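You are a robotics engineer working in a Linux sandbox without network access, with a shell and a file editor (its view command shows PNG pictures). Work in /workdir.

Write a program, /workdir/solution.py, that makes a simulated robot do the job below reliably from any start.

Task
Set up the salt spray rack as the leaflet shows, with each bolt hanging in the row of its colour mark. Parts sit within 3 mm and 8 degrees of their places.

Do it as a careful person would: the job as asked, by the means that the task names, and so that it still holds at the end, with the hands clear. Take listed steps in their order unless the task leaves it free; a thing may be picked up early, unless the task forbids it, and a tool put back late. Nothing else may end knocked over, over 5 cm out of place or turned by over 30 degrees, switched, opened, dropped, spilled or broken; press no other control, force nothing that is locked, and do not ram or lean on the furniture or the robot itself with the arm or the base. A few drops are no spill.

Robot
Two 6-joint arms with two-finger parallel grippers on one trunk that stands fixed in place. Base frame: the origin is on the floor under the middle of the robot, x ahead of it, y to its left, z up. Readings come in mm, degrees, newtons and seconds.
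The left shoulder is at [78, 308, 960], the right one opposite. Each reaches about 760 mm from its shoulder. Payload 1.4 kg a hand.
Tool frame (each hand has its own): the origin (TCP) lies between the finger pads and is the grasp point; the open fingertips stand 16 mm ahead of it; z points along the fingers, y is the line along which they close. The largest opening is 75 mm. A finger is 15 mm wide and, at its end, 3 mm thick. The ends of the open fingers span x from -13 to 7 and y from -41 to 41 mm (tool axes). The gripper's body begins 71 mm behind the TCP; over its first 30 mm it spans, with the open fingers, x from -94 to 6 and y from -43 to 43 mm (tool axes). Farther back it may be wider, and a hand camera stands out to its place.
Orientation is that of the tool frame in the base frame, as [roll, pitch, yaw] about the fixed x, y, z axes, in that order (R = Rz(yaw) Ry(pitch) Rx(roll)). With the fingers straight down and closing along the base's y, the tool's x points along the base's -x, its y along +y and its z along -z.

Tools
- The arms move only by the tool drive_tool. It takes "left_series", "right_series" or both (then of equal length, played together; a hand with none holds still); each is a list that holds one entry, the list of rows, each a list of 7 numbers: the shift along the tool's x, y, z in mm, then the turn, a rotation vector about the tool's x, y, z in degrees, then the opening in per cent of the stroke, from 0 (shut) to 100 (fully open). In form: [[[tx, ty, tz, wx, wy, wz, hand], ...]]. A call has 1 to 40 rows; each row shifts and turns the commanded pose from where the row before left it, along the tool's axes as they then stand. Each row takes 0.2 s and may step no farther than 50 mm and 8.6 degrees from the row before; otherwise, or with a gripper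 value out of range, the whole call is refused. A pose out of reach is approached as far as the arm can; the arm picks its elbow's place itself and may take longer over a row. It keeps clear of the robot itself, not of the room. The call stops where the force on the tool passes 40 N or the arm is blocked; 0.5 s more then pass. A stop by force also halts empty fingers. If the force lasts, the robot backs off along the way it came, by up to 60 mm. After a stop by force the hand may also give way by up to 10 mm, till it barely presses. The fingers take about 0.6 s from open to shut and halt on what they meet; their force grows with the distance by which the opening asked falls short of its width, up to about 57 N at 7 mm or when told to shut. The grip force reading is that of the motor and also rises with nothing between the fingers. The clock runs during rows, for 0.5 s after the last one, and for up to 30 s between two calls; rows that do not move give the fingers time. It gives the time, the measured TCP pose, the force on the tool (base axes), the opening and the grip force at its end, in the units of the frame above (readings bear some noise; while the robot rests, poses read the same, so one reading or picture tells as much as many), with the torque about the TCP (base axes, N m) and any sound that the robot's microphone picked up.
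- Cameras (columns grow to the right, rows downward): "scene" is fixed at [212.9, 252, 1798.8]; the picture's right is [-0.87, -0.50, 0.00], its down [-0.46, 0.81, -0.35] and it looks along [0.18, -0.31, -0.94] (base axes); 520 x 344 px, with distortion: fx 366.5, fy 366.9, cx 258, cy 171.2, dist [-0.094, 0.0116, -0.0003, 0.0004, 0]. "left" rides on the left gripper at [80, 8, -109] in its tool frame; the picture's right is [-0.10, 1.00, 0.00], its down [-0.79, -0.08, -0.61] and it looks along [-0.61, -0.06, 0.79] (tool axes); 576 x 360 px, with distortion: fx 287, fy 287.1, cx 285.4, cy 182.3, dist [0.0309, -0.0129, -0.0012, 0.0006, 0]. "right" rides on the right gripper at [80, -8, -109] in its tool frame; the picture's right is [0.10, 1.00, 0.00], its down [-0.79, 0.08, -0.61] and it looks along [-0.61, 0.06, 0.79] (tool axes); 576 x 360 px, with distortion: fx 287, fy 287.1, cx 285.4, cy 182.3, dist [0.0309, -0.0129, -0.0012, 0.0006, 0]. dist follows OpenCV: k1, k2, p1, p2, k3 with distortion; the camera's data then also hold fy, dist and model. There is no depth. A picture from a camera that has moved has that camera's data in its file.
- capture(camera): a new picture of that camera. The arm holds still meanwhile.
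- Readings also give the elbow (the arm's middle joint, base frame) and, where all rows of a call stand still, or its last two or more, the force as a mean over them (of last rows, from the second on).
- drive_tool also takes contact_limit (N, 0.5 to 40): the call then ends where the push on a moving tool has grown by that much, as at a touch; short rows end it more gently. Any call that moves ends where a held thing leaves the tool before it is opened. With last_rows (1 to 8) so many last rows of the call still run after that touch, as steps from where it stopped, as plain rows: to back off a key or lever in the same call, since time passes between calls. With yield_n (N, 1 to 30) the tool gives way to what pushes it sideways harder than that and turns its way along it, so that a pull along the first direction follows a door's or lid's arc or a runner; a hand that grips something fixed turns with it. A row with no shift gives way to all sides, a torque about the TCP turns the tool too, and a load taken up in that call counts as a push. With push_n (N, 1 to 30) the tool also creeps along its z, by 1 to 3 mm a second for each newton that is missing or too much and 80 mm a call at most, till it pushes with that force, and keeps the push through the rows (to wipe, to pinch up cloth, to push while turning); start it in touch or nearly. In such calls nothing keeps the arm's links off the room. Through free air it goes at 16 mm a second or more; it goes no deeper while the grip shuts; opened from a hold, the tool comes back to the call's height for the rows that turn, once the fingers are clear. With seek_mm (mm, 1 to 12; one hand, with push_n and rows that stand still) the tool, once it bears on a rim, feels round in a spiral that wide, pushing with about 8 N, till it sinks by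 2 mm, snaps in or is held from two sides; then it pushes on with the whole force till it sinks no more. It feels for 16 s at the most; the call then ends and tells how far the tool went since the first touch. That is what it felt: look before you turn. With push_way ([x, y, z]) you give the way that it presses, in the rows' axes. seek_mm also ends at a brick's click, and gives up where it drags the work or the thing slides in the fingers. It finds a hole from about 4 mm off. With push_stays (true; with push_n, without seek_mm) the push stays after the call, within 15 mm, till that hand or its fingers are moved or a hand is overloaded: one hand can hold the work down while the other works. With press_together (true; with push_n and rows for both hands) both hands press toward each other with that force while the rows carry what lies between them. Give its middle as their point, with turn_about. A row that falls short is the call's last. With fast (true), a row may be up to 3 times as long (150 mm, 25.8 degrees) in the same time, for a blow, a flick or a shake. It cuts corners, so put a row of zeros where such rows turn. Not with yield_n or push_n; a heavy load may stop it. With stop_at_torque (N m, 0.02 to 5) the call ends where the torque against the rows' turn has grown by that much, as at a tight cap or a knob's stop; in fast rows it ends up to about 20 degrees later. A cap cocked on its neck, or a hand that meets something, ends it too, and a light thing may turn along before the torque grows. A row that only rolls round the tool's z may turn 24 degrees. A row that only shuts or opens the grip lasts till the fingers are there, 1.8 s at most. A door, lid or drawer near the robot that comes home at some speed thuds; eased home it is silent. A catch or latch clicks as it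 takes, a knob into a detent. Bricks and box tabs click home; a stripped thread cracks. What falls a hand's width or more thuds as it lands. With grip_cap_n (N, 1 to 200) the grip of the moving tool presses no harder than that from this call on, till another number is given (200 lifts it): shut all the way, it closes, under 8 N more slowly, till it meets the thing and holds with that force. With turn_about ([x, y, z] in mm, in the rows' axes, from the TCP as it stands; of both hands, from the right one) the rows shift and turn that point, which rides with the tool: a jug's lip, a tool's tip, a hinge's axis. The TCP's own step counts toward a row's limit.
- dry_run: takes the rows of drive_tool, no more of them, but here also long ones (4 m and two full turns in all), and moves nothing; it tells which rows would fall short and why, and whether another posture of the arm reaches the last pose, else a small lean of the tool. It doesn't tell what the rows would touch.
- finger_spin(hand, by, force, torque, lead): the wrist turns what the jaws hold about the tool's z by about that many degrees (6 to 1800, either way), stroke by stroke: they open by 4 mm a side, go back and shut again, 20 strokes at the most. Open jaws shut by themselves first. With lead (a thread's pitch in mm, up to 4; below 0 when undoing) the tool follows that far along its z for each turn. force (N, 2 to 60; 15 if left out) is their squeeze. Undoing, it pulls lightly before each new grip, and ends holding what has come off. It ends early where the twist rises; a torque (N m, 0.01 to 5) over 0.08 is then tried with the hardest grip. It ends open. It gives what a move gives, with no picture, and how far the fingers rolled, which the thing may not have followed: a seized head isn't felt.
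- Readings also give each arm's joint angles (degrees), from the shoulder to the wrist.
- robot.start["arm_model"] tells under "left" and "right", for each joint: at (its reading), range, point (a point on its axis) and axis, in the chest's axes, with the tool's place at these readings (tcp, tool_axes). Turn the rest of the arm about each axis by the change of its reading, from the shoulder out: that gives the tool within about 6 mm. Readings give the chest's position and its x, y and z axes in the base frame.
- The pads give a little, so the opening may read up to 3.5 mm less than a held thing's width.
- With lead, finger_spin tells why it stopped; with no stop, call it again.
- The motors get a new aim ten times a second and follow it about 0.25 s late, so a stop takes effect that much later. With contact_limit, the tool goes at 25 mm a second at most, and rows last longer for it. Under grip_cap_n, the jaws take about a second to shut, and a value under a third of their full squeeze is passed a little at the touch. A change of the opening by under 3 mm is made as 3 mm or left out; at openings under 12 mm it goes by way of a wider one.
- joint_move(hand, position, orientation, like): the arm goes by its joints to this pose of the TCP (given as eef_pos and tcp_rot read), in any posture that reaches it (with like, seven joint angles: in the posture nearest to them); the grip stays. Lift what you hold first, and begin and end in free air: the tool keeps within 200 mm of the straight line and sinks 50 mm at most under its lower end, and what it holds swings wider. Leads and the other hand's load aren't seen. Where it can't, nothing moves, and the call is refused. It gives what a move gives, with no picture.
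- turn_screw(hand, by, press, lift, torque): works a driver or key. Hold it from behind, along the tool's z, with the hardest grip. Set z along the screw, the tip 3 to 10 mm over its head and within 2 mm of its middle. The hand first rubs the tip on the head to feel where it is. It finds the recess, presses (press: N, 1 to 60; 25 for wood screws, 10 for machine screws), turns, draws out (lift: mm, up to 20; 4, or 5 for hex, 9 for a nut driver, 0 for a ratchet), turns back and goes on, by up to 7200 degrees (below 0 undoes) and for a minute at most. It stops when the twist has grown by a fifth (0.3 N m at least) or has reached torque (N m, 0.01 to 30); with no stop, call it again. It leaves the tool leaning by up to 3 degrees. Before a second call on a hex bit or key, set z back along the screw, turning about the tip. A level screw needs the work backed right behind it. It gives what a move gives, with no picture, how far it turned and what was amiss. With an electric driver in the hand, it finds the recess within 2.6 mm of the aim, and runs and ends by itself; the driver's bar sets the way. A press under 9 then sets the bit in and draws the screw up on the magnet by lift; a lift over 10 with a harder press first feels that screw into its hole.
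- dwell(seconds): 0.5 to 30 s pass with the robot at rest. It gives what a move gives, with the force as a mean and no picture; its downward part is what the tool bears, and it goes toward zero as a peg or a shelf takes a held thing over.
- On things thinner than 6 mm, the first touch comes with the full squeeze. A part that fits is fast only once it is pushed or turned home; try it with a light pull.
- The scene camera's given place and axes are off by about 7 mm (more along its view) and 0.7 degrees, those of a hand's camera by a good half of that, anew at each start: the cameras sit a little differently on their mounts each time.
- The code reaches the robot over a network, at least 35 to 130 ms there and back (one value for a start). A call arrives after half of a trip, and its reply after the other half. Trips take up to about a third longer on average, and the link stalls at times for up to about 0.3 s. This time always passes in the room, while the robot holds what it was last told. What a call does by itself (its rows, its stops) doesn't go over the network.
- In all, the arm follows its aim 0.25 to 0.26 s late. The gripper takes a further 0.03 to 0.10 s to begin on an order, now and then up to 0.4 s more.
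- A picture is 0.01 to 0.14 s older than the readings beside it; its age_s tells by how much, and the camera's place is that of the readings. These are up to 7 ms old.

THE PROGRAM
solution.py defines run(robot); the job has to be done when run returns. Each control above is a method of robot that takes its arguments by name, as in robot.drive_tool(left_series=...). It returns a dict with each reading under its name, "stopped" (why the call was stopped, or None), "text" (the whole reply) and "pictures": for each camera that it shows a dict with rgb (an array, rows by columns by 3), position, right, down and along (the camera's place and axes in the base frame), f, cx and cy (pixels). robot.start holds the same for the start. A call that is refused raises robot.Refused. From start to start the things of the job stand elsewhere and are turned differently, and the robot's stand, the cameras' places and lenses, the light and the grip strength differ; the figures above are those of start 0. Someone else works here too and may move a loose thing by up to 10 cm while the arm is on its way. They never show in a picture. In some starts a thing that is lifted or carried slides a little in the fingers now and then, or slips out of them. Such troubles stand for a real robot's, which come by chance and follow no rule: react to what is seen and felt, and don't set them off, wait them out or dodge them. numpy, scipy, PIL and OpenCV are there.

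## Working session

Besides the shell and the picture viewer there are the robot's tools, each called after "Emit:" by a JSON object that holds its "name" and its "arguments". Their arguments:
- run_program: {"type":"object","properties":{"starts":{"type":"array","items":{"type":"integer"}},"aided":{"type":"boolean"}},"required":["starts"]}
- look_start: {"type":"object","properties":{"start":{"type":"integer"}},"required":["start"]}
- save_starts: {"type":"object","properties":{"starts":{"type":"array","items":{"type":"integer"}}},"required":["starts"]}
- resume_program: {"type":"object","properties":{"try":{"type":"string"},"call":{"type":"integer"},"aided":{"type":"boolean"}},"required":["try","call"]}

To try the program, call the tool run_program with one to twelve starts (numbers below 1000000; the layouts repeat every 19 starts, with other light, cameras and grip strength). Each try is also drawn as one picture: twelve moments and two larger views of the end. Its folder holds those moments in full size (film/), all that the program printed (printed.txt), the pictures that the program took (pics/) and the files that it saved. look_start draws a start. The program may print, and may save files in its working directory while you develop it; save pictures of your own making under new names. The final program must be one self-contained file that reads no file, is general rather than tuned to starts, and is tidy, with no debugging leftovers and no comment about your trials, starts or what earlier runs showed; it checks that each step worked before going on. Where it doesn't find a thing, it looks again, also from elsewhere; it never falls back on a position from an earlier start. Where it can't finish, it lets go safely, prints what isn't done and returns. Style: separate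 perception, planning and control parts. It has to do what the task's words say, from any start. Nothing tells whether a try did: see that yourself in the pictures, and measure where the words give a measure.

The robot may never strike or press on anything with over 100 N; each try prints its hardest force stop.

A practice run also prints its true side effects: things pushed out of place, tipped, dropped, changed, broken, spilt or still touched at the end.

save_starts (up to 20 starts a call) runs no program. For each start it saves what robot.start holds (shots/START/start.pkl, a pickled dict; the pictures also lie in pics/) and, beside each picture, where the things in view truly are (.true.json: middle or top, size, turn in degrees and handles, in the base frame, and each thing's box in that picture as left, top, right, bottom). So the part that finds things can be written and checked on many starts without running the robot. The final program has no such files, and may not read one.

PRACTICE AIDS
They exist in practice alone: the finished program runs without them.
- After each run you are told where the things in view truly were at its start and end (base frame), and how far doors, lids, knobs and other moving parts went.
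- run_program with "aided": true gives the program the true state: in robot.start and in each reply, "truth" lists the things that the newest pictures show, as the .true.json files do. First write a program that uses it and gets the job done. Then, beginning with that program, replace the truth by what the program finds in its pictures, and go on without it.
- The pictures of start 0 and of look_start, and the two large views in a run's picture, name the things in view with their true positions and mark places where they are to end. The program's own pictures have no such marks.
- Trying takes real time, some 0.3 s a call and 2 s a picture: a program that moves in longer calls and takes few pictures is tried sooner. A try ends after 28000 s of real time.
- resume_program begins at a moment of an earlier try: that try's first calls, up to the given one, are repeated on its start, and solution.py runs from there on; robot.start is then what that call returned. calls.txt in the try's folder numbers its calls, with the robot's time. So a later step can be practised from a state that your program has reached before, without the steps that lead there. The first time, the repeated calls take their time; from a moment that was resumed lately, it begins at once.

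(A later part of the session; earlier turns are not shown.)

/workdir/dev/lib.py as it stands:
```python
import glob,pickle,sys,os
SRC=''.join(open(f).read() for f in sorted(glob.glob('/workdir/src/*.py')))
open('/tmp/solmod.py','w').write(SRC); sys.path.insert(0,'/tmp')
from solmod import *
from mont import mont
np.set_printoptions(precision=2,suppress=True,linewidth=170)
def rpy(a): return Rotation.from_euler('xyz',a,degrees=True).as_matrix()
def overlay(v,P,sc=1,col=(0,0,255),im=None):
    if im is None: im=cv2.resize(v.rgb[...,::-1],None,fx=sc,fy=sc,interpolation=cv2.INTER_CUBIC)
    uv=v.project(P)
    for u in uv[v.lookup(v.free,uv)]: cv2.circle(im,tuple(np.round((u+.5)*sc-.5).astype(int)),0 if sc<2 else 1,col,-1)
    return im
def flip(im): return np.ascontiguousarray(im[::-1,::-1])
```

```bash
cd /workdir; cat src/d_world.py; cat src/c_vision.py
```

```text
# ======================================================================================
# Perception: where the fixtures and the hands are
# ======================================================================================

class Trouble(Exception):
    """Something that keeps a step from being done as planned."""


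def find_board(view):
    """The board's pose from the scene picture: bare wood with grey plates, on the blue table."""
    cell = 6.
    xs, ys = np.meshgrid(np.arange(-100, 1100, cell), np.arange(-900, 900, cell), indexing='ij')
    pixels = view.project(np.dstack([xs, ys, np.full_like(xs, BOARD_Z)]))
    colour = view.lookup(view.rgb, pixels).astype(np.float32)
    seen = view.lookup(view.free, pixels)
    warmth = (colour[..., 0] - colour[..., 2]) / (colour[..., 0] + colour[..., 2] + 60)
    warmth = (np.clip(warmth - np.median(warmth[seen]), -.15, .15) * seen).astype(np.float32)
    us, vs = np.meshgrid(np.arange(-45, 46) * cell, np.arange(-85, 86) * cell, indexing='ij')
    best = (-1, None)
    for yaw in np.arange(-30, 31, 2.):
        x, y, _ = np.moveaxis(np.dstack([us, vs, 0 * us]) @ rot([0, 0, yaw]), -1, 0)
        pattern = np.where((abs(x) < 130) & (abs(y) < 400), 1., -1. * ((abs(x) < 190) & (abs(y) < 450)))
        pattern[(abs(x) < 60) & (abs(y) < 140) | (abs(x - DECK_SEAT[0]) < 56) & (abs(y - DECK_SEAT[1]) < 87)] = -.5
        _, score, _, (j, i) = cv2.minMaxLoc(cv2.matchTemplate(warmth, pattern.astype(np.float32), cv2.TM_CCORR_NORMED))
        if score > best[0]:
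            best = (score, Pose(rot([0, 0, yaw]), (xs[i + 45, 0], ys[0, j + 85], 0)))
    return best[1] if best[0] > .35 else None


class HandTracker:
    """Learns from pictures how a hand's true pose differs from what its motors read (a Kalman filter).

    State: joint offsets, joint play, a drifting rest, sag of three joints, tool offset, foot offset."""

    DRIFT = vec(.07, .1, .1, .12, .1, .12)
    PLAY = .15
    SPREAD = np.concatenate([[.8, .8, 1.2, 2., 2.5, 2.5], [PLAY] * 6, DRIFT, [1., 1., 1.5],
                             [4, 4, 4, .8, .8, .8], [16, 16, 4, .3, .3, 1.2]])

    def __init__(self, kinematics):
        self.kinematics = kinematics
        self.state = np.zeros(len(self.SPREAD))
        self.covariance = np.diag(self.SPREAD ** 2)
        self.joints, self.lean = None, np.zeros(6)

    def follow(self, joints, lean):
        """Takes a new reading; lean tells to which side each joint was last driven."""
        if self.joints is not None:
            keep = np.ones(len(self.state))
            keep[12:18] = np.exp(-norm(joints - self.joints) / 25)
            self.state *= keep
            self.covariance = self.covariance * np.outer(keep, keep) + np.diag((1 - keep ** 2) * self.SPREAD ** 2)
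        self.joints, self.lean = joints, lean

    def _levers(self, joints):
        tool, elbow, wrist = self.kinematics.links(joints)
        hand, foot = tool(vec(-HAND_ASIDE, 0, -100)), self.kinematics.foot
        reach = [norm((point - foot)[..., :2]) for point in (hand, elbow, wrist)]
        levers = np.zeros(np.shape(joints))
        levers[..., 1:4] = np.stack([reach[0] - 400, reach[0] - reach[1] - 250, reach[0] - reach[2]], -1) / 300
        return levers

    def _bend(self, joints):
        return (self.state[:6] + self.state[6:12] * self.lean + self.state[12:18]
                + np.pad(self.state[18:21], (1, 2)) * self._levers(joints))

    def ends(self):
        """The offsets of the arm's foot and of its tool."""
        return Pose().moved(self.state[27:], self.kinematics.foot), Pose().moved(self.state[21:27])

    def pose(self, joints=None):
        """The true pose of the tool at these readings (the present ones if left out)."""
        joints = self.joints if joints is None else joints
        foot, tool = self.ends()
        return foot @ self.kinematics.forward(joints + self._bend(joints)) @ tool

    def readings(self, pose):
        """The joint readings at which the tool truly has this pose (or these poses)."""
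        foot, tool = self.ends()
        joints = self.kinematics.inverse(foot.inv() @ pose @ tool.inv())
        return joints - self._bend(joints - self._bend(joints))

    def _sensitivity(self):
        jacobian, pose = self.kinematics.jacobian(self.joints), self.pose()
        foot = np.eye(6)
        foot[:3, 3:] = -np.radians(skew(pose.p - self.kinematics.foot))
        return np.hstack([jacobian, jacobian * self.lean, jacobian, (jacobian * self._levers(self.joints))[:, 1:4],
                          np.kron(np.eye(2), pose.R), foot])

    def spread(self):
        """Covariance of the present pose, as a twist."""
        sensitivity = self._sensitivity()
        return sensitivity @ self.covariance @ sensitivity.T + np.diag([.02] * 3 + [.001] * 3)

    def learn(self, fit):
        """Takes in a pose that was fitted to a picture; a surprising one makes the filter less sure of itself."""
        surprise = self.pose().twist_to(fit.pose)
        if surprise @ np.linalg.solve(self.spread(), surprise) > 60:
            self.covariance = self.covariance + np.diag(self.SPREAD ** 2) / 25
        spread = self.spread()
        gain = self.covariance @ self._sensitivity().T @ np.linalg.inv(spread)
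        after = np.linalg.inv(np.linalg.inv(spread) + fit.information / 3)
        for _ in range(2):
            self.state = self.state + gain @ self.pose().twist_to(fit.pose)
        self.covariance = self.covariance - gain @ (spread - after) @ gain.T


class HandCamera:
    """The camera on a hand: finds its mount from the fingers, and its pose from the fixtures."""

    def __init__(self, tracker):
        self.tracker, self.mount, self.sample = tracker, None, None

    def calibrate(self, shots, reading):
        """shots are (picture, opening) pairs taken with the tool's pose read as reading."""
        views = [View(picture) for picture, _ in shots]
        nominal = Pose((reading.inv() @ views[0].pose).R, (80, 8 * self.tracker.kinematics.side, -109))
        hands = [hand_shape(opening) for _, opening in shots]
        belief = information(4, .4)
        self.mount = fit_carrier([(view, hand.points, hand.tangents) for view, hand in zip(views, hands)], Pose(),
                                 nominal, belief, scatter(nominal, np.linalg.inv(belief), 16), (4, 3, 2, 2)).pose
        self.sample = views[-1]
        self.sample.free &= ~self.sample.cover([Body(hands[-1], Pose())], 3)

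    def locate(self, picture, opening, landmarks, screens):
        """The view with its true pose and without the hand's pixels, and whether the landmarks bear that pose out."""
        view = View(picture)
        view.pose = self.mount
        view.free &= ~view.cover([Body(hand_shape(opening), Pose())], 3)
        prior, spread = self.tracker.pose(), self.tracker.spread()
        doubt = np.sqrt(np.trace(spread[:3, :3])) + 5 * np.sqrt(np.trace(spread[3:, 3:]))
        best = None
        for widen, count in ((1, 1), (9, 40)) if doubt < 6 else ((1, 40), (2, 160)):
            starts = scatter(prior, widen * spread, count)
            for reaches in ((6, 4, 3), (2, 2)):
                view.pose = starts[0] @ self.mount
                fit = fit_carrier([(view, *visible_edges(view, landmarks, screens))], self.mount, prior,
                                  np.linalg.inv(widen * spread), starts, reaches)
                starts = [fit.pose]
            if best is None or fit.matched > 1.08 * best.matched + 10:
                best = fit
            if best.share > .55:
                break
        view.fit = best  # DEBUG
        placed = best.share > .35 and best.matched > 20
        if placed:
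            self.tracker.learn(best)
        view.pose = self.tracker.pose() @ self.mount
        return view, placed


PAD_GIVE = .8


def squeezed(kind, pose, hold, opening):
    """A part's pose in the tool frame after the fingers have shut on it: drawn to their middle,
    and turned toward its hold as far as their opening tells."""
    turns = rot(np.linspace(1, 0, 9)[:, None] * turn_of(align(pose.R @ hold.R[:, 1], vec(0, 1, 0)))) @ pose.R
    point = hold(vec(0, 0, 9))
    poses = Pose(turns, pose(point) * [1, 0, 1] - turns @ point)
    x, y, z = np.moveaxis(poses(kind.skin), -1, 0)
    pinched = np.where((z < FINGER_TIP + 1) & (x < 7) & (x > finger_back(z) - 1), y, 0)
    return poses[(abs(np.ptp(pinched, axis=1) - opening - PAD_GIVE) + np.linspace(0, 1, 9)).argmin()]


def rolled(part, opening):
    """A held part's pose; a hexagon that leaves the fingers at this opening has rolled onto its flats."""
    if part.kind.period != 60 or abs(opening + PAD_GIVE - 24) > 1.5:
        return part.pose
    spin = np.degrees(np.arctan2(part.pose.R[1, 0], part.pose.R[1, 1]))
    return part.pose @ Pose(rot(-((spin + 30) % 60 - 30) * UP))


def fit_held(held, view, mount, belief, screens, before):
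    """A held part's pose in the tool frame, the share of its edges that is traced there, and whether it has slid.

    belief is the information matrix of its pose so far, before the share traced so far (1 if that pose is in doubt).
    A slide counts where it shows plainly, the more so the larger it is, or where the old pose no longer fits as it did."""
    def fitted(start, hold, prior=None):
        return fit_body(held.shape, start, [view], hold, screens, prior=prior, offset=offset)

    def evidence(fit):
        return (fit.traced - .4) * fit.visible

    def is_plain(fit):
        return fit.traced * min(fit.visible / kept.visible, 1) > .4 + min(norm(grip.twist_to(fit.pose)[3:]), 15) / 100

    tool = view.pose @ mount.inv()
    part = tool @ held.pose
    grip = Pose(part.R, tool(vec(0, 0, 9)))
    offset = grip.inv() @ part
    kept = fitted(grip, belief)
    if kept.visible < 18:
        return held.pose, before, False
    near, far = information((3, .6, 3), (1, 8, 2), tool.R), information((4, 1, 4), (8, 20, 8), tool.R)
    faded = kept.traced < before - .07
    fits = [fitted(grip, near)]
    if faded or kept.traced < .55:
        fits += [fitted(start, near, grip) for start in scatter(grip, np.linalg.inv(near), 12)[1:]]
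        fits += [fitted(grip.shifted(-drop * UP), near) for drop in (3, 5.5, 8, 11)]
    if kept.traced < .35:
        fits += [fitted(start, far, grip) for start in scatter(grip, np.linalg.inv(far), 20)]
    if kept.traced < .35 or before == 1:
        fits += [fitted(grip.moved(np.append(np.zeros(3), way * swing * tool.R[:, 1])), far, grip)
                 for swing in range(16, 97, 8) for way in (-1, 1)]
    moved = max(filter(is_plain, fits), key=evidence, default=kept)
    pixels = [view.project((fit.pose @ offset)(held.kind.skin)) for fit in (kept, moved)]
    slid = (evidence(moved) > evidence(kept) + (.06 if faded else .15) * kept.visible
            and norm(pixels[1] - pixels[0]).mean() > 1.2)
    print('    inspect', 'SLID' * int(slid), round(kept.traced, 2), round(moved.traced, 2), round(kept.visible), round(moved.visible), round(norm(pixels[1] - pixels[0]).mean(), 1), held.pose.twist_to(tool.inv() @ kept.pose @ offset), held.pose.twist_to(tool.inv() @ moved.pose @ offset))  # DEBUG
    fit = moved if slid else kept
    return tool.inv() @ fit.pose @ offset if fit.traced > .3 else held.pose, fit.traced, slid


# ======================================================================================
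# Perception: fitting known shapes to the edges in pictures
# ======================================================================================

class View:
    """A picture without distortion, its edge field and the pose of its camera."""

    def __init__(self, picture):
        height, width = picture['rgb'].shape[:2]
        self.focal = vec(picture['f'], picture.get('fy', picture['f']))
        self.centre = vec(picture['cx'], picture['cy'])
        lens = np.array([[self.focal[0], 0, self.centre[0]], [0, self.focal[1], self.centre[1]], [0, 0, 1]])
        us, vs = cv2.initUndistortRectifyMap(lens, np.array(picture.get('dist', np.zeros(5)), float),
                                             None, lens, (width, height), cv2.CV_32FC1)
        self.rgb = cv2.remap(np.ascontiguousarray(picture['rgb']), us, vs, cv2.INTER_CUBIC,
                             borderMode=cv2.BORDER_REPLICATE)
        self.free = (us > 1) & (vs > 1) & (us < width - 2) & (vs < height - 2)
        self.free[[0, -1]] = self.free[:, [0, -1]] = False
        left, _, right = np.linalg.svd(np.column_stack([picture[k] for k in ('right', 'down', 'along')]))
        self.pose = Pose(left @ right, picture['position'])
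        smooth = cv2.GaussianBlur(self.rgb.astype(np.float32), (0, 0), .7)
        smooth *= 170 / max(np.percentile(smooth.mean(2), 80), 60)
        du, dv = cv2.Scharr(smooth, -1, 1, 0) / 32, cv2.Scharr(smooth, -1, 0, 1) / 32
        self.tensor = np.dstack([(du * du).mean(2), (du * dv).mean(2), (dv * dv).mean(2)])
        self.grain = max(1., float(np.sqrt(np.percentile(self.tensor[..., 0] + self.tensor[..., 2], 40))))

    def project(self, points):
        local = (points - self.pose.p) @ self.pose.R
        pixels = local[..., :2] / np.maximum(local[..., 2:], 1) * self.focal + self.centre
        return np.where(local[..., 2:] > 15, pixels, -1e4)

    def lookup(self, image, pixels):
        return image.reshape(-1, *image.shape[2:])[cell_index(pixels[..., 1], pixels[..., 0], image.shape)]

    def sees(self, points):
        return self.lookup(self.free, self.project(points))

    def cover(self, bodies, grow=0):
        """The pixels that the bodies cover."""
        mask = np.zeros(self.free.shape, np.uint8)
        for body in bodies:
            for hull in body.hulls():
                local = (hull - self.pose.p) @ self.pose.R
                ahead, behind = local[local[:, 2] > 20], local[local[:, 2] <= 20]
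                if len(ahead):
                    share = (ahead[:, None, 2:] - 20) / (ahead[:, None, 2:] - behind[None, :, 2:])
                    local = np.vstack([ahead, (ahead[:, None] + share * (behind - ahead[:, None])).reshape(-1, 3)])
                    pixels = (local[:, :2] / local[:, 2:] * self.focal + self.centre).round().astype(np.int32)
                    cv2.fillConvexPoly(mask, cv2.convexHull(pixels), 1)
        kernel = cv2.getStructuringElement(cv2.MORPH_ELLIPSE, (2 * abs(grow) + 1,) * 2)
        return (cv2.dilate if grow >= 0 else cv2.erode)(mask, kernel) > 0

    def contrast(self, tensor, normals):
        """How clearly (0 to 1) the edge field shows an edge across the normals, and its strength."""
        a, b = normals[..., 0], normals[..., 1]
        across = tensor[..., 0] * a * a + 2 * tensor[..., 1] * a * b + tensor[..., 2] * b * b
        strength = np.sqrt(np.maximum(4 * across - 3 * (tensor[..., 0] + tensor[..., 2]), 0))
        above = np.maximum(strength - 1.2 * self.grain, 0)
        return above / (above + 4), strength

    def normals(self, points, steps):
        """Pixels of edge samples, the edge's normals there, and how much each sample counts."""
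        pixels = self.project(points)
        along = (self.project(points + .1 * steps) - pixels) * 10
        return pixels, unit(along)[..., ::-1] * [-1, 1], np.minimum(norm(along) / 3, 1)

    def match(self, points, steps, reach):
        """For each edge sample: the offset to the nearest clear edge (px), its gradient by the
        sample's place (px/mm), its weight, and the weight that a perfect match would have."""
        pixels, normals, full = self.normals(points, steps)
        full = full * self.lookup(self.free, pixels)
        offsets = np.arange(-reach - .5, reach + .6, .5)
        probes = (pixels[:, None] + offsets[:, None] * normals[:, None]).astype(np.float32)
        clear, strength = self.contrast(cv2.remap(self.tensor, probes, None, cv2.INTER_LINEAR), normals[:, None])
        peak = (strength[:, 1:-1] > strength[:, :-2]) & (strength[:, 1:-1] >= strength[:, 2:])
        clear = peak * (clear * self.lookup(self.free, probes))[:, 1:-1]
        best, row = (clear * np.exp(-(offsets[1:-1] / reach) ** 2)).argmax(1), np.arange(len(points))
        before, at, after = (strength[row, best + k] for k in range(3))
        offset = offsets[best + 1] + np.clip(.25 * (before - after) / np.minimum(before - 2 * at + after, -1e-6), -.5, .5)
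        local = (points - self.pose.p) @ self.pose.R
        depth, scaled = np.maximum(local[:, 2:], 15), normals * self.focal
        gradient = np.hstack([scaled, -(scaled * local[:, :2]).sum(1, keepdims=True) / depth]) / depth
        return offset, gradient @ self.pose.R.T, clear[row, best] * full, full


class Fit:
    """Outcome of an edge fit: the pose, its information matrix, and the amounts of edge in sight and matched.

    share is the matched part of what is in sight; traced is the same with faint edges counted as well."""

    def __init__(self, pose, information, visible, matched, faint):
        self.pose, self.information, self.visible, self.matched = pose, information, visible, matched
        self.share, self.traced = matched / (visible + 3), faint / (visible + 3)


def information(shift, turn, frame=np.eye(3)):
    """Information matrix of a twist with these standard deviations along a frame's axes."""
    matrix = np.zeros((6, 6))
    matrix[:3, :3] = frame @ np.diag(np.ones(3) / np.square(shift)) @ frame.T
    matrix[3:, 3:] = frame @ np.diag(np.ones(3) / np.square(turn)) @ frame.T
    return matrix


def fit_edges(observe, pose, prior, belief, reaches):
    """Moves a pose till its edges lie on those in the pictures, held by a belief about a prior pose.

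    observe(pose, reach) gives the matches: offsets, their Jacobian by a twist and a swell, weights, full weights."""
    belief = block_diag(belief, 1)
    for reach in reaches:
        offset, jacobian, weight, full = observe(pose, reach)
        step, scale, pull = np.zeros(7), max(reach / 3, .6), belief[:, :6] @ pose.twist_to(prior)
        for _ in range(3):
            robust = weight / (1 + ((offset - jacobian @ step) / scale) ** 2) / (1.5 * scale) ** 2
            gained = jacobian.T @ (jacobian * robust[:, None])
            step = np.linalg.solve(gained + belief, jacobian.T @ (robust * offset) + pull)
        pose = pose.moved(step[:6])
    met = weight * np.exp(-(offset - jacobian @ step) ** 2 / 1.5)
    return Fit(pose, gained[:6, :6], full.sum(), met.sum(), (4 * met * full / (full + 3 * weight + 1e-9)).sum())


def matches(view, points, steps, reach, centre, swell=0.):
    """Edge matches with their Jacobian by a twist of the samples about a centre, and by a swell of that share
    in size: how large a small thing looks tells little of its distance."""
    if not len(points):
        return np.zeros(0), np.zeros((0, 7)), np.zeros(0), np.zeros(0)
    offset, gradient, weight, full = view.match(points, steps, reach)
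    growth = swell * ((points - points.mean(0)) * gradient).sum(1, keepdims=True)
    return offset, np.hstack([gradient, np.radians(np.cross(points - centre, gradient)), growth]), weight, full


def fit_body(shape, pose, views, belief, others=(), reaches=(5, 4, 3, 2, 2), prior=None, offset=Pose()):
    """The pose that fits the views best, of a frame in which the shape has the given offset."""
    sights, swell = {}, .4 / np.ptp(np.vstack(shape.hulls), axis=0)[:2].max()

    def observe(at, reach):
        if reach not in sights:
            back = at.inv()
            sights[reach] = [(back(points), steps @ at.R) for points, steps in (
                Body(shape, at @ offset).edges(view.pose.p, others) for view in views)]
        return joined([matches(view, at(points), steps @ at.R.T, reach, at.p, swell)
                       for view, (points, steps) in zip(views, sights[reach])])

    return fit_edges(observe, pose, prior or pose, belief, reaches)


def visible_edges(view, bodies, screens=()):
    """Edge samples of all bodies that lie in front of the camera and are not hidden."""
    points, steps = joined([body.edges(view.pose.p) for body in bodies])
    pixels = view.project(points)
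    keep = (np.abs(pixels - view.centre) < view.centre + 60).all(1)
    for body in (*bodies, *screens):
        keep[keep] = ~body.hides(points[keep], view.pose.p)
    return points[keep], steps[keep]


def fit_carrier(sights, mount, prior, belief, starts, reaches):
    """The pose of a frame that carries a camera, from (view, points, steps) seen by that camera."""
    def observe(at, reach, thin=1):
        found = []
        for view, points, steps in sights:
            view.pose = at @ mount
            offset, jacobian, weight, full = matches(view, points[::thin], steps[::thin], reach, at.p)
            found.append((offset, -jacobian, weight, full))
        return joined(found)

    if len(starts) > 1:
        thin = 1 + sum(len(sight[1]) for sight in sights) // 400
        rough = [fit_edges(lambda at, reach: observe(at, reach, thin), start, prior, belief, (10, 7, 4, 2))
                 for start in starts]
        starts = [max(rough, key=lambda fit: fit.matched).pose]
    fit = fit_edges(observe, starts[0], prior, belief, reaches)
    for view, _, _ in sights:
        view.pose = fit.pose @ mount
    return fit


def scatter(pose, covariance, count):
    """The pose and others drawn about it."""
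    twists = np.random.default_rng(0).multivariate_normal(np.zeros(6), covariance, count - 1)
    return [pose] + [pose.moved(twist) for twist in twists]
```

```bash
cd /workdir; grep -n "tube" runs/020_start130/log.txt | head -40; echo; awk '/STEP the collector tube/{f=1} f' runs/020_start130/log.txt | cut -c1-200 | head -120
```

```text
23:    refit tube 0.1 468 [-0.56 -0.45 -0.1   0.92  0.34  0.11]
27:  examine [ 720. -308.] False tube 1.3 59 (array([ 686.62, -307.2 ,  756.13]), array([ 1.  , -0.01,  0.01]))
49:  found tube None [ 686.62 -307.2   756.09] [ 1.   -0.01 -0.  ]
418:STEP the collector tube (28.0, -98.0, 757.0) try 1
422:    refit tube 0.79 60 [-0.18  0.38 -0.04  0.   -0.01  0.02]
436:    refit tube 0.53 62 [-0.09 -6.47  0.67 -0.23  0.03 -0.19]
438:STEP the collector tube (28.0, -98.0, 757.0) try 2
442:    refit tube 0.74 54 [-0.06  2.99  0.03 -0.23  0.   -0.38]
459:    refit tube 0.42 46 [-0.35 -0.23  0.63  0.73  0.69 -0.  ]
502:    refit tube 0.11 360 [ 0.59  0.39  0.09 -0.02  0.12  0.02]
554:    refit tube 0.15 314 [ 0.42  1.68 -0.07 -0.46 -0.37  0.  ]
608:    refit tube 0.21 165 [ 0.31  0.54 -0.03  0.17  0.4   0.01]

STEP the collector tube (28.0, -98.0, 757.0) try 1
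  hop 72.0 take 32.0 direct 1001.4 arm -1 width 32 at 17.0 tilt 40 skew 24 (array([ 350., -508.,  756.]), array([-0., -1.,  0.]))
    look 92 r t 547.8 0.63 131 [-0.13  0.79  0.37 -0.   -0.05  0.12]
    arrive [-2.4  -1.38 -1.35 -0.19  0.21 -0.1 ]
    refit tube 0.79 60 [-0.18  0.38 -0.04  0.   -0.01  0.02]
    at grip [ 0.82  0.29 -2.05] [ 0.12 -0.1  -0.07]
    at grip [-4.31 -1.55  2.36] [-0.01  0.38  0.21]
    at grip [ 1.15  1.68 -2.01] [ 0.08 -0.18 -0.15]
    gripped 30.9 16.9
    look 93 r t 559.4 0.41 93 [-0.18  0.   -0.04  0.02  0.01 -0.02]
    reach [-1.8   0.83 -2.1   0.02  0.58  0.08]
    look 94 r t 561.2 0.57 105 [-2.92  1.56  0.3  -0.09  0.05  0.21]
    inspect  0.55 0.63 30 28 0.8 [-0.24 -0.67 -0.12  0.14 -0.09  0.37] [-1.76 -0.67  1.35 -0.07 -0.17  0.62]
    look 95 r t 571.7 0.63 24 [0. 0. 0. 0. 0. 0.]
    inspect  0.56 0.6 33 31 0.6 [-0.01 -0.04 -0.    0.01  0.01  0.03] [-1.03 -0.24  0.86 -0.06  0.03  0.  ]
    hover 0.0 [-1.77  1.68  8.75  0.4   0.06 -0.1 ]
    lower -1.0 [-0.86 -0.74  0.64 -0.4  -0.05 -0.05] [-2.4, 0.8, 4.3]
    look 96 r t 576.9 0.6 26 [0. 0. 0. 0. 0. 0.]
    refit tube 0.53 62 [-0.09 -6.47  0.67 -0.23  0.03 -0.19]
    placed [6.52 0.3 ]
STEP the collector tube (28.0, -98.0, 757.0) try 2
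  hop 10.4 take 6.5 direct 10.4 arm -1 width 32 at 72.0 tilt 25 skew 0 goal
    look 97 r t 583.0 0.36 26 [0. 0. 0. 0. 0. 0.]
    arrive [-2.75 -2.5  -0.4   0.12  0.16 -0.18]
    refit tube 0.74 54 [-0.06  2.99  0.03 -0.23  0.   -0.38]
    at grip [ 0.48 -0.05  0.6 ] [-0.09  0.04 -0.16]
    gripped 30.9 19.3
    look 98 r t 589.2 0.3 21 [0. 0. 0. 0. 0. 0.]
    inspect  0.57 0.59 45 43 0.4 [ 0.25  0.78  0.01 -0.18  0.08  0.48] [ 0.67  0.67 -0.88 -0.04  0.35  0.49]
    reach [-0.4   0.84  1.52  0.24  0.06  0.05]
    look 99 r t 591.1 0.34 24 [0. 0. 0. 0. 0. 0.]
    inspect  0.55 0.61 44 41 2.7 [ 0.13 -0.02 -0.11  0.    0.08 -0.02] [ 1.58 -0.13 -0.53  0.01  0.4  -0.1 ]
    look 100 r t 599.5 0.5 307 [ 2.03  0.64  1.63  0.37 -0.4  -0.09]
    inspect SLID 0.38 0.55 44 37 22.9 [ 0.01 -0.12  0.02  0.03 -0.01 -0.07] [ 9.77 -0.36  2.5   0.02  0.98 -0.31]
    look 101 r t 603.5 0.49 294 [ 0.96 -1.79  0.25 -0.06 -0.05 -0.26]
    inspect  0.54 0.57 37 38 18.0 [-0.01 -0.    0.   -0.   -0.    0.  ] [ 7.    0.15  3.27 -0.01 -0.26  0.07]
    refit base 0.68 54 [-0.58  0.32  0.1  -0.02 -0.03  0.02]
    hover 0.0 [ 1.79 -2.66 17.44 -0.23  0.13 -0.54]
    lower 3 [-1.95  0.17  1.67 -0.16  0.32  0.23] [0.3, -0.5, 1.2]
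    lower -1.0 [-1.69 -0.05 -2.54 -0.02  0.35 -0.01] [-2.3, -1.5, 1.3]
    look 102 r t 610.7 0.44 395 [ 0.49  0.04  0.66  0.1  -0.04 -0.05]
    refit tube 0.42 46 [-0.35 -0.23  0.63  0.73  0.69 -0.  ]
    placed [1.01 1.  ]
STEP the funnel (28.0, -98.0, 830.5) try 1
  hop 1.9 take 0.8 direct 1.9 arm -1 width 56 at 43.0 tilt 35 skew 0 goal
    look 103 r t 616.0 0.64 338 [ 2.05  0.71 -0.22  0.16  0.11  0.01]
    arrive [-2.21 -2.78  3.55 -0.97 -0.21  0.12]
    refit funnel 0.66 127 [ 0.58 -0.65  0.04  0.05  0.13 -0.01]
    at grip [-0.24 -0.13 -0.54] [ 0.1  -0.13 -0.09]
    gripped 55.8 7.8
    look 104 r t 622.5 0.62 247 [ 0.01 -1.16  0.26  0.01 -0.04 -0.11]
    inspect  0.61 0.65 99 90 0.3 [ 0.44  0.22 -0.14 -0.14  0.13  0.09] [ 0.09  0.25  0.74 -0.07  0.31  0.16]
    reach [-1.2   1.29 -2.27  0.09  0.55  0.02]
    look 105 r t 624.2 0.63 245 [0.46 0.66 0.11 0.02 0.02 0.06]
    inspect  0.66 0.66 99 100 0.4 [-0.04  0.06  0.1  -0.09  0.03  0.07] [-0.52  0.26  1.09 -0.13  0.15  0.36]
    look 106 r t 630.1 0.53 384 [ 2.11 -0.78 -0.75 -0.03 -0.02 -0.17]
    inspect  0.58 0.59 99 100 0.5 [-0.01  0.   -0.02  0.    0.02 -0.  ] [-0.89 -0.02  1.3   0.05  0.01 -0.16]
    refit base 0.31 60 [ 1.48  0.16  0.11 -0.    0.    0.  ]
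    hover 0.0 [ 2.17  1.01 20.94 -0.21 -0.11 -0.01]
    lower 3 [11.21  4.59 15.92  1.13 -2.44  0.05] [2.0, 1.4, 4.3]
    lower -1 [14.06  6.83 15.17  1.45 -3.24  0.2 ] [-0.5, -0.1, 3.5]
    look 107 r t 634.9 0.54 305 [ 0.91 -0.15  0.93  0.15 -0.1  -0.07]
    inspect  0.43 0.58 104 100 1.0 [-3.18  0.12  1.73  0.35 -1.05 -0.13] [-2.09 -0.06 -0.58  0.06 -0.17 -0.2 ]
      seen 0 [18.09  8.7  14.77  1.82 -4.44  0.01]
    lower 3 [-3.14 -3.61  3.05 -0.8   1.43 -0.  ] [0.5, 0.6, 2.2]
    lower -1.0 [-3.03 -2.37  1.21 -0.62  1.3   0.3 ] [2.4, 1.7, 1.3]
    look 108 r t 643.4 0.54 598 [ 0.15 -0.17 -0.77 -0.15  0.09  0.09]
    refit funnel 0.09 107 [ 0.69 -1.53  0.22  1.83  0.18 -0.32]
the funnel: the funnel does not show where it was set down
STEP the funnel (28.0, -98.0, 830.5) try 2
    look 109 r t 646.3 0.58 1183 [ 0.   -1.99 -0.89 -0.12  0.01 -0.1 ]
    look 110 r t 648.7 0.62 599 [ 0.82 -1.13 -0.4  -0.    0.01 -0.04]
    look 111 r t 650.5 0.57 759 [-0.21 -0.16 -0.27  0.09  0.09  0.01]
    look 112 r t 654.2 0.53 830 [ 1.21 -0.04  0.09 -0.05 -0.24  0.15]
    look 113 r t 656.6 0.61 520 [ 0.45  0.07  0.15 -0.1   0.07  0.08]
    refit nut 0.52 240 [ 0.13  0.41 -0.04  0.37 -0.15 -0.22]
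    refit nut 0.56 286 [-0.43  0.09  0.05  0.58  0.5  -1.47]
    refit deck 0.63 606 [ 0.14 -0.09 -0.14  0.11 -0.26  0.38]
    refit bolt 0.5 102 [-0.1  -0.05 -0.32  0.94 -0.48 -0.38]
    refit bolt 0.56 96 [ 0.1   0.45 -0.26 -0.34 -0.22 -0.73]
    refit bolt 0.58 113 [-0.   -0.02 -0.15  0.38 -0.23  0.46]
    refit bolt 0.58 169 [ 0.26  0.48 -0.4   0.38  0.05  0.62]
    refit bolt 0.64 202 [-0.41 -0.78 -0.25 -0.21  0.64 -0.06]
    refit bolt 0.66 192 [-0.56 -0.42  0.3   0.45  0.3  -0.55]
    refit tube 0.11 360 [ 0.59  0.39  0.09 -0.02  0.12  0.02]
    refit funnel 0.1 347 [ 1.94  0.92 -0.56 -1.62 -4.42 -3.  ]
    refit funnel 0.1 347 [ 1.94  0.92 -0.56 -1.62 -4.42 -3.  ]
  examine [ 644. -192.] False None 0.0 0 None
  examine [ 588. -416.] False funnel 0.5 9 (array([ 619.98, -439.88,  765.31]), array([-0.88,  0.33,  0.34]))
  examine [ 528. -100.] False None 0.0 0 None
  examine [ 544. -340.] False None 0.0 0 None
  examine [412. 180.] False None 0.0 0 None
  examine [ 524. -436.] False None 0.0 0 None
  examine [ 464. -168.] False funnel 1.4 69 (array([ 471.53, -192.71,  774.35]), array([-0.1 , -0.9 ,  0.42]))
  examine [408. 232.] False None 0.0 0 None
  examine [ 588. -416.] True None 0.0 0 None
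  examine [ 644. -192.] True None 0.0 0 None
  examine [ 528. -100.] True None 0.0 0 None
  found funnel None [ 471.53 -192.71  773.86] [-0.1  -0.91  0.41]
STEP the funnel (28.0, -98.0, 830.5) try 3
  hop 6.6 take 5.0 direct 6.6 arm -1 width 56 at 43.0 tilt 33 skew 0 goal
    look 114 r t 666.4 0.64 346 [-0.61  0.73  0.36  0.    0.09  0.2 ]
    arrive [ 0.44  1.43 -0.06  0.12 -0.48 -0.27]
    refit funnel 0.61 124 [ 0.1  -0.46 -0.01 -0.6   0.07  0.07]
    at grip [-0.42  0.79 -2.13] [-0.04  0.18 -0.1 ]
    at grip [0.01 0.29 0.47] [0.3  0.1  0.07]
    gripped 54.1 12.4
    look 115 r t 675.2 0.62 277 [ 0.45 -0.94  0.59 -0.09 -0.07 -0.16]
    inspect  0.63 0.63 96 96 0.4 [ 1.65 -1.12 -0.73  0.79  2.18 -2.12] [ 1.19 -1.15  0.02  0.47  2.25 -2.23]
    reach [-1.08  0.24 -2.51 -0.06  0.62  0.09]
    look 116 r t 676.9 0.62 287 [-0.12  0.33  0.09 -0.06  0.04 -0.01]
    inspect  0.59 0.61 96 96 0.5 [-0.02 -0.45  0.07  0.32  0.15 -0.32] [-0.68 -0.53  1.17  0.18  0.28 -0.8 ]
    look 117 r t 683.5 0.53 237 [ 0.02 -0.68 -0.84 -0.02  0.14 -0.12]
    inspect  0.53 0.67 96 97 0.9 [ 0.19 -0.02 -0.11  0.03  0.28 -0.02] [-0.42 -0.11  0.84  0.11  1.19 -0.74]
    refit base 0.04 54 [ 0.31  0.05  0.05 -0.    0.    0.  ]
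    hover 0.0 [-1.18 -1.05 18.47 -0.55  0.6   0.05]
    lower 3 [-1.05  0.91  1.75  0.05  0.17  0.2 ] [3.0, 2.5, 1.5]
    lower -1.0 [-1.37  0.6  -2.34 -0.1   0.29  0.08] [-1.6, -1.0, 1.5]
    look 118 r t 690.5 0.52 281 [ 0.3  -0.43  0.38 -0.01 -0.02 -0.07]
    refit funnel 0.25 98 [ 0.16  0.29  0.61  1.    0.63 -0.1 ]
```

```bash
cd /workdir; cat dev/show.py; cat dev/debug.py; cat src/b_models.py
```

```text
from lib import *
KN={k.name:k for k in KINDS}
def load(run,n):
    d=pickle.load(open(f'/workdir/runs/{run}/v{n:03d}.pkl','rb'))
    v=View(dict(rgb=cv2.imdecode(d['rgb'],1),f=d['focal'][0],fy=d['focal'][1],cx=d['centre'][0],cy=d['centre'][1],right=d['R'][:,0],down=d['R'][:,1],along=d['R'][:,2],position=d['p']))
    v.mount=Pose(*d['mount']); v.tool=v.pose@v.mount.inv(); v.opening=d['opening']; v.board=Pose(*d['board'])
    v.free&=~v.cover([Body(hand_shape(d['opening']),v.tool)],3)
    v.parts=[Part(KN[n],Pose(R,p)) for n,R,p in d['parts']]
    return v
def crop(v,bodies,centre=None,half=(70,70),sc=4,both=True):
    raw=cv2.resize(v.rgb[...,::-1],None,fx=sc,fy=sc,interpolation=cv2.INTER_CUBIC); im=raw.copy()
    for b in bodies: overlay(v,b.edges(v.pose.p)[0],sc,im=im)
    c=v.project(v.tool(vec(0,0,30)) if centre is None else centre).astype(int)
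    c=np.clip(c,half,np.array([576,360])-half)
    cut=lambda a:flip(a[(c[1]-half[1])*sc:(c[1]+half[1])*sc,(c[0]-half[0])*sc:(c[0]+half[0])*sc])
    return np.vstack([cut(raw),cut(im)]) if both else cut(im)
if __name__=='__main__':
    run=sys.argv[1]; ims=[]; full='-f' in sys.argv
    for n in [int(a) for a in sys.argv[2:] if a[0]!='-']:
        v=load(run,n); bodies=v.parts+[Body(base_shape(),v.board)]
        if full:
            im=cv2.resize(v.rgb[...,::-1],None,fx=1.,fy=1.)
            if '-r' not in sys.argv:
                for b in bodies: overlay(v,b.edges(v.pose.p)[0],1,im=im)
            im=flip(im)
        else: im=crop(v,bodies,half=(45,55))
        cv2.putText(im,str(n),(4,18),0,.6,(0,255,255),2); ims.append(im)
    k=3 if full else 5
    while len(ims)%k and len(ims)>k: ims.append(0*ims[0])
    cv2.imwrite('/workdir/v/a.png',np.vstack([np.hstack(ims[i:i+k]) for i in range(0,len(ims),k)]))


import pickle, time
np.set_printoptions(precision=2, suppress=True, linewidth=170)
import builtins
def print(*values):
    text = ' '.join(str(v) for v in values)
    with open('log.txt', 'a') as f: f.write(text + '\n')
    if not text.startswith((' ', 'STEP')): builtins.print(text)
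COUNT, TRUE, TRACES = [0], {}, []
CENTRES = {'nut': 7, 'bolt': 30, 'tube': 42.5, 'funnel': 24, 'post': 38, 'deck': 15}
def remember_truth(robot):
    for t in robot.start.get('truth') or []:
        if t['name'].endswith('base') or t['name'].endswith('board'): TRUE['base'] = t['centre']
def truth_of(worker, part):
    if not getattr(worker, 'truth', None) or 'base' not in TRUE: return None
    W = worker.world.board @ Pose(None, (-TRUE['base'][0], -TRUE['base'][1], 0))
    c = part.pose(vec(0, 0, CENTRES[part.kind.name]))
    ts = [t for t in worker.truth if t['name'].split()[-1] == part.kind.name]
    if not ts: return None
    t = min(ts, key=lambda t: norm(W(vec(*t['centre'])) - c))
    return c - W(vec(*t['centre'])), t
def check_held(worker):
    r = truth_of(worker, worker.carried()[0])
    if r: print('      held err', r[0], 'tilt', round(angle(worker.carried()[0].pose.axis, UP), 1), r[1].get('tilt'))
def log_trace(arm, path, driven, free):
    TRACES.append((arm.name, np.array(path), arm.joints, driven, free, arm.opening, arm.order))
    pickle.dump(TRACES, open('traces.pkl', 'wb'))
def note(tag, worker, view, *values):
    COUNT[0] += 1
    print('   ', tag, COUNT[0], worker.arm.name[0], 't', worker.arm.reply['time_s'], *values)
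    for part in worker.world.parts:
        r = view.sees(part.middle) and truth_of(worker, part)
        if r and 3 < norm(r[0]) and not getattr(part, 'told', 0) and COUNT[0] > 12 and norm(part.middle - view.pose.p) < 300:
            part.told = 1; print('      OFF', part.kind.name, part.middle, r[0], r[1].get('tilt'))
    with open(f'v{COUNT[0]:03d}.pkl', 'wb') as f:
        pickle.dump(dict(rgb=cv2.imencode('.png', view.rgb)[1], focal=view.focal, centre=view.centre, R=view.pose.R, p=view.pose.p, board=(worker.world.board.R, worker.world.board.p),
                         mount=(worker.camera.mount.R, worker.camera.mount.p), opening=worker.arm.opening, truth=getattr(worker, 'truth', None), base=TRUE.get('base'),
                         parts=[(p.kind.name, p.pose.R, p.pose.p) for p in worker.world.parts + worker.carried()]), f)


# ======================================================================================
# What the things of the job look like (board frame: origin under the board's middle)
# ======================================================================================

TABLE_Z, BOARD_Z, BASE_Z, BLOCK_Z, DECK_Z = 740., 752., 768., 782., 824.
TABLE = (-234., 481., -602., 602.)
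BLOCK = (4.5, 100.5, -341., -189.)
BLOCK_HOLES = [(x, y) for x in (20., 85.) for y in (-205., -265., -325.)]
TUBE_SEAT, FUNNEL_SEAT = (-75., -295.), (-75., -360.)
POST_SEATS = [(-80., 194. + 52 * i) for i in range(4)]
DECK_SEAT = (50., 275., 760.)
LEAFLET_X = 200.
PINS = [(-35., -74.), (-35., -119.)]
POST_HOLES = [(44., -28.), (44., 122.), (-44., -28.), (-44., 122.)]
SOCKET = (28., -98.)
DECK_Y = 47.
ROWS = (45., 0., -45.)
MARK_X = -50.
FINISHES = ('zinc', 'yellow', 'black')
BOLT_TONES = {'zinc': (-.32, -.15), 'yellow': (.45, -.25), 'black': (-.32, -1.5)}
MARK_TONES = {'zinc': (-.3, .36), 'yellow': (.45, .2), 'black': (-.3, -.65)}


def board_shape():
    shape = Shape(10).box(-130, 130, -400, 400, TABLE_Z, BOARD_Z, foot=True)
    shape.step = 5
    shape.box(*BLOCK, BOARD_Z, BLOCK_Z, foot=True).box(-92, -68, 181, 363, BOARD_Z, 764, foot=True)
    for x, y in BLOCK_HOLES:
        shape.ring(8.7, BLOCK_Z, x, y)
    for (x, y), half, radius, top in ((TUBE_SEAT, 22, 17.1, 760), (FUNNEL_SEAT, 18.5, 12.7, 766)):
        shape.box(x - half, x + half, y - half, y + half, BOARD_Z, top, foot=True).ring(radius, top, x, y)
    for x in (-1, 1):
        for y in (-1, 1):
            shape.box(60.5 * x, 68 * x, 120 * y, 148 * y, BOARD_Z, 758).box(40 * x, 68 * x, 140.5 * y, 148 * y, BOARD_Z, 758)
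    return shape.box(-127, -107, -85, 85, BOARD_Z - 1, BOARD_Z + .1)


def table_shape():
    return Shape(16).box(*TABLE, TABLE_Z - 30, TABLE_Z)


def leaflet_shape(half=210.):
    """The leaflet on its stand; the origin lies under the middle of its lower edge."""
    side = ((0, TABLE_Z), (0, 746), (148, 1002), (152, 1000), (170, TABLE_Z))
    shape = Shape(12).solid([(x, y, z) for y in (-half, half) for x, z in side])
    return shape.loop([(0, -half, 746), (0, half, 746), (148, half, 1002), (148, -half, 1002)])


def base_shape():
    shape = Shape(4).box(-60, 60, -140, 140, BOARD_Z, BASE_Z, foot=True).ring(16.7, BASE_Z, *SOCKET)
    for x, y in POST_HOLES:
        shape.ring(5.1, BASE_Z, x, y)
    for x, y in PINS:
        shape.cone(6.1, BASE_Z, 6.1, 788, x, y).ring(6.1, 788, x, y)
    for row in ROWS:
        shape.patch(MARK_X - 7, MARK_X + 7, DECK_Y + row - 15, DECK_Y + row + 15, BASE_Z)
    return shape


def deck_shape():
    shape = Shape(4).box(-56, 56, -87, 87, 0, 8, foot=True).box(-4.8, 4.8, -24.7, 24.7, 8, 30, foot=True)
    for side in (-1, 1):
        for y in (-75, 75):
            shape.ring(5.4, 8, 44 * side, y)
        for y in ROWS:
            shape.ring(8.4, 8, 34 * side, y)
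    return shape


def nut_shape():
    return Shape(3).prism(circle(13.6, 14.1, 6), 0, foot=True).ring(9, 14.1).ring(9, 0)


def bolt_shape():
    return Shape(3).prism(circle(13.8, 59.8, 6), 50.8, foot=True).cone(7.8, 0, 7.8, 50.8).ring(7.4, 2)


def post_shape():
    shape = Shape(3).cone(5, 0, 5, 9.7).cone(7.9, 9.7, 7.9, 66).cone(5, 66, 5, 75.4)
    return shape.ring(4.9, .2).ring(7.9, 9.7).ring(7.9, 66).ring(4.9, 75.4)


def tube_shape():
    return Shape(4).cone(16.1, 0, 16.1, 84.8).ring(16.1, 0).ring(16.1, 84.8).ring(13.2, 84.8)


def funnel_shape():
    shape = Shape(4).cone(11.2, 0, 11.2, 8.8).cone(14.2, 8.8, 28, 36.8).cone(28, 36.8, 28, 48)
    return shape.ring(11.2, 0).ring(14.2, 8.8).ring(28, 48).ring(25.9, 48)


def pinches(turns, costs, height, width, place=11.):
    """Ways to pinch a part at a height on its axis, with that point so far ahead of the TCP (place):
    the tool's turns and positions in the part's frame, the widths held and the costs."""
    return turns, height * UP - turns @ vec(-1.5, 0, place), np.full(len(turns), width), costs + np.zeros(len(turns))


def side_grip(height, width, cost=0., spin=0., place=11.):
    """The fingers close across the part's axis. A long part is best not held with its axis toward the camera."""
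    pitches = np.arange(-180, 180, 5)
    costs = cost + np.minimum(abs(pitches) / 40, 2) ** 2 + 6 * (height > 50) * np.exp(-((pitches + 30) / 17) ** 2)
    return pinches(tool_turn(spin, pitches), costs, height, width, place)


def hexagon_grips(height):
    return [side_grip(height, 27.7 * np.cos(np.radians(30 - abs(spin))), cost, spin)
            for spin, cost in ((0, 0), (15, 3), (-15, 3), (30, 2.5))]


def end_grip(length, cost):
    """The fingers close along the axis of a part with a hexagon."""
    spins, banks = np.meshgrid(np.arange(0, 60, 5), (-90, 90))
    return pinches(tool_turn(spins.ravel(), 0, banks.ravel()), cost, length / 2, length)


def attitude(heading, tilt=0., spin=0.):
    return Rotation.from_euler('ZYZ', (heading, tilt, spin), degrees=True).as_matrix()


class Kind:
    """A sort of part, with its axis along z.

    period: the turn about its axis after which it looks the same (0 if it is round); force: how hard it is gripped;
    poises: the tilts at which it rests on level ground; leans: further (tilt, spin) in which it may come to rest;
    falls: (tilt, poise) such that it drops into the poise when let go at the tilt; reversible: its ends are alike."""

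    def __init__(self, name, shape, count, middle, period, force, grips, poises, leans=(), falls=(), reversible=False):
        self.name, self.shape, self.count, self.middle = name, shape, count, vec(0, 0, middle)
        self.period, self.force, self.poises, self.falls = period, force, vec(*poises), falls
        self.skin = np.vstack([shape.points] + [
            circle(r, z, 14, x, y) for r0, z0, r1, z1, x, y in shape.cones
            for r, z in np.linspace((r0, z0), (r1, z1), 2 + int((z1 - z0) / 8))])
        self.length = self.skin[:, 2].max()
        turns, places, widths, costs = joined(grips)
        x, y, z = np.moveaxis(Pose(turns, places).inv()(self.skin), -1, 0)
        swept = (z < FINGER_TIP + 1) & (x < 7) & (x > finger_back(z) - 1)
        free = ~(swept & ((abs(y) > widths[:, None] / 2 + 1.5) | (z < -55))).any(1)
        self.holds, self.widths, self.costs = Pose(turns, places)[free], widths[free], costs[free]
        step = np.clip(400 / norm(self.skin - self.middle).max(), 6, 20)
        self.rests = [attitude(heading, tilt, spin) for tilt, spin in [*((tilt, 30) for tilt in poises), *leans]
                      for heading in np.arange(0, 360 if tilt % 180 else period or 1, step)]
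        self.slants = [attitude(heading, tilt, spin) for tilt in range(13, 90 if reversible else 170, 13)
                       for heading in np.arange(0, 360, step / np.sin(np.radians(tilt))) for spin in range(0, period or 1, 30)]
        turns = np.array([attitude(spin, tilt) for tilt in (0, 180)[:1 + reversible] for spin in range(0, 360, period or 15)])
        self.alike = Pose(turns, self.middle - turns @ self.middle)


NUT = Kind('nut', nut_shape(), 2, 7, 60, 45, [*hexagon_grips(7), end_grip(14, 5)],
           (0, 90), [(20, 30), (38, 0), (38, 30), (60, 30)], [(25, 0), (45, 0)], reversible=True)
BOLT = Kind('bolt', bolt_shape(), 6, 36, 60, 200,
            [*hexagon_grips(55), end_grip(60, 9), *(side_grip(z, 15.6, 4, spin) for z in (18, 38) for spin in (0, 20, 40))],
            (0, 85, 180), [(72, 30), (90, 30), (99, 30)], [(105, 85)])
POST = Kind('post', post_shape(), 4, 37.7, 0, 200, [side_grip(58, 16, place=6), side_grip(58, 16, 1), side_grip(38, 16, 4)],
            (0, 90), [(78, 0)], reversible=True)
DECK = Kind('deck', deck_shape(), 1, 4, 180, 200, [side_grip(20, 50, place=8), side_grip(20, 10, 0, 90, 8)], (0,))
TUBE = Kind('tube', tube_shape(), 1, 42.5, 0, 20,
            [side_grip(72, 32, place=6), side_grip(72, 32, .5), side_grip(45, 32, 2, place=6), side_grip(14, 32, 4, place=6)],
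            (0, 90, 180), [(tilt, 0) for tilt in (25, 38, 50, 64, 80, 100, 115, 130)], [(105, 90)])
FUNNEL = Kind('funnel', funnel_shape(), 1, 28, 0, 12, [side_grip(43, 56)], (0, 66, 180), [(52, 0), (80, 0)], [(100, 66)])
KINDS = (NUT, BOLT, POST, DECK, TUBE, FUNNEL)


class Part(Body):
    """A part of the rack; a bolt also has a finish.

    studied: it was searched for and found in its old place; snug: it stands in a hole that leaves it no play."""

    def __init__(self, kind, pose, finish=None):
        super().__init__(kind.shape, pose)
        self.kind, self.finish, self.studied, self.snug = kind, finish, False, False

    @property
    def middle(self):
        return self.pose(self.kind.middle)

    @property
    def crown(self):
        """The part's highest points."""
        skin = self.pose(self.kind.skin)
        return skin[skin[:, 2] > skin[:, 2].max() - 3]
```

```bash
cd /workdir/dev; python3 show.py 020_start130 96 97 98 99 100 101 102 106 107 -f; cp /workdir/v/a.png /workdir/v/b.png; python3 show.py 020_start130 98 99 100 101 102
```

```text
(no output)
```

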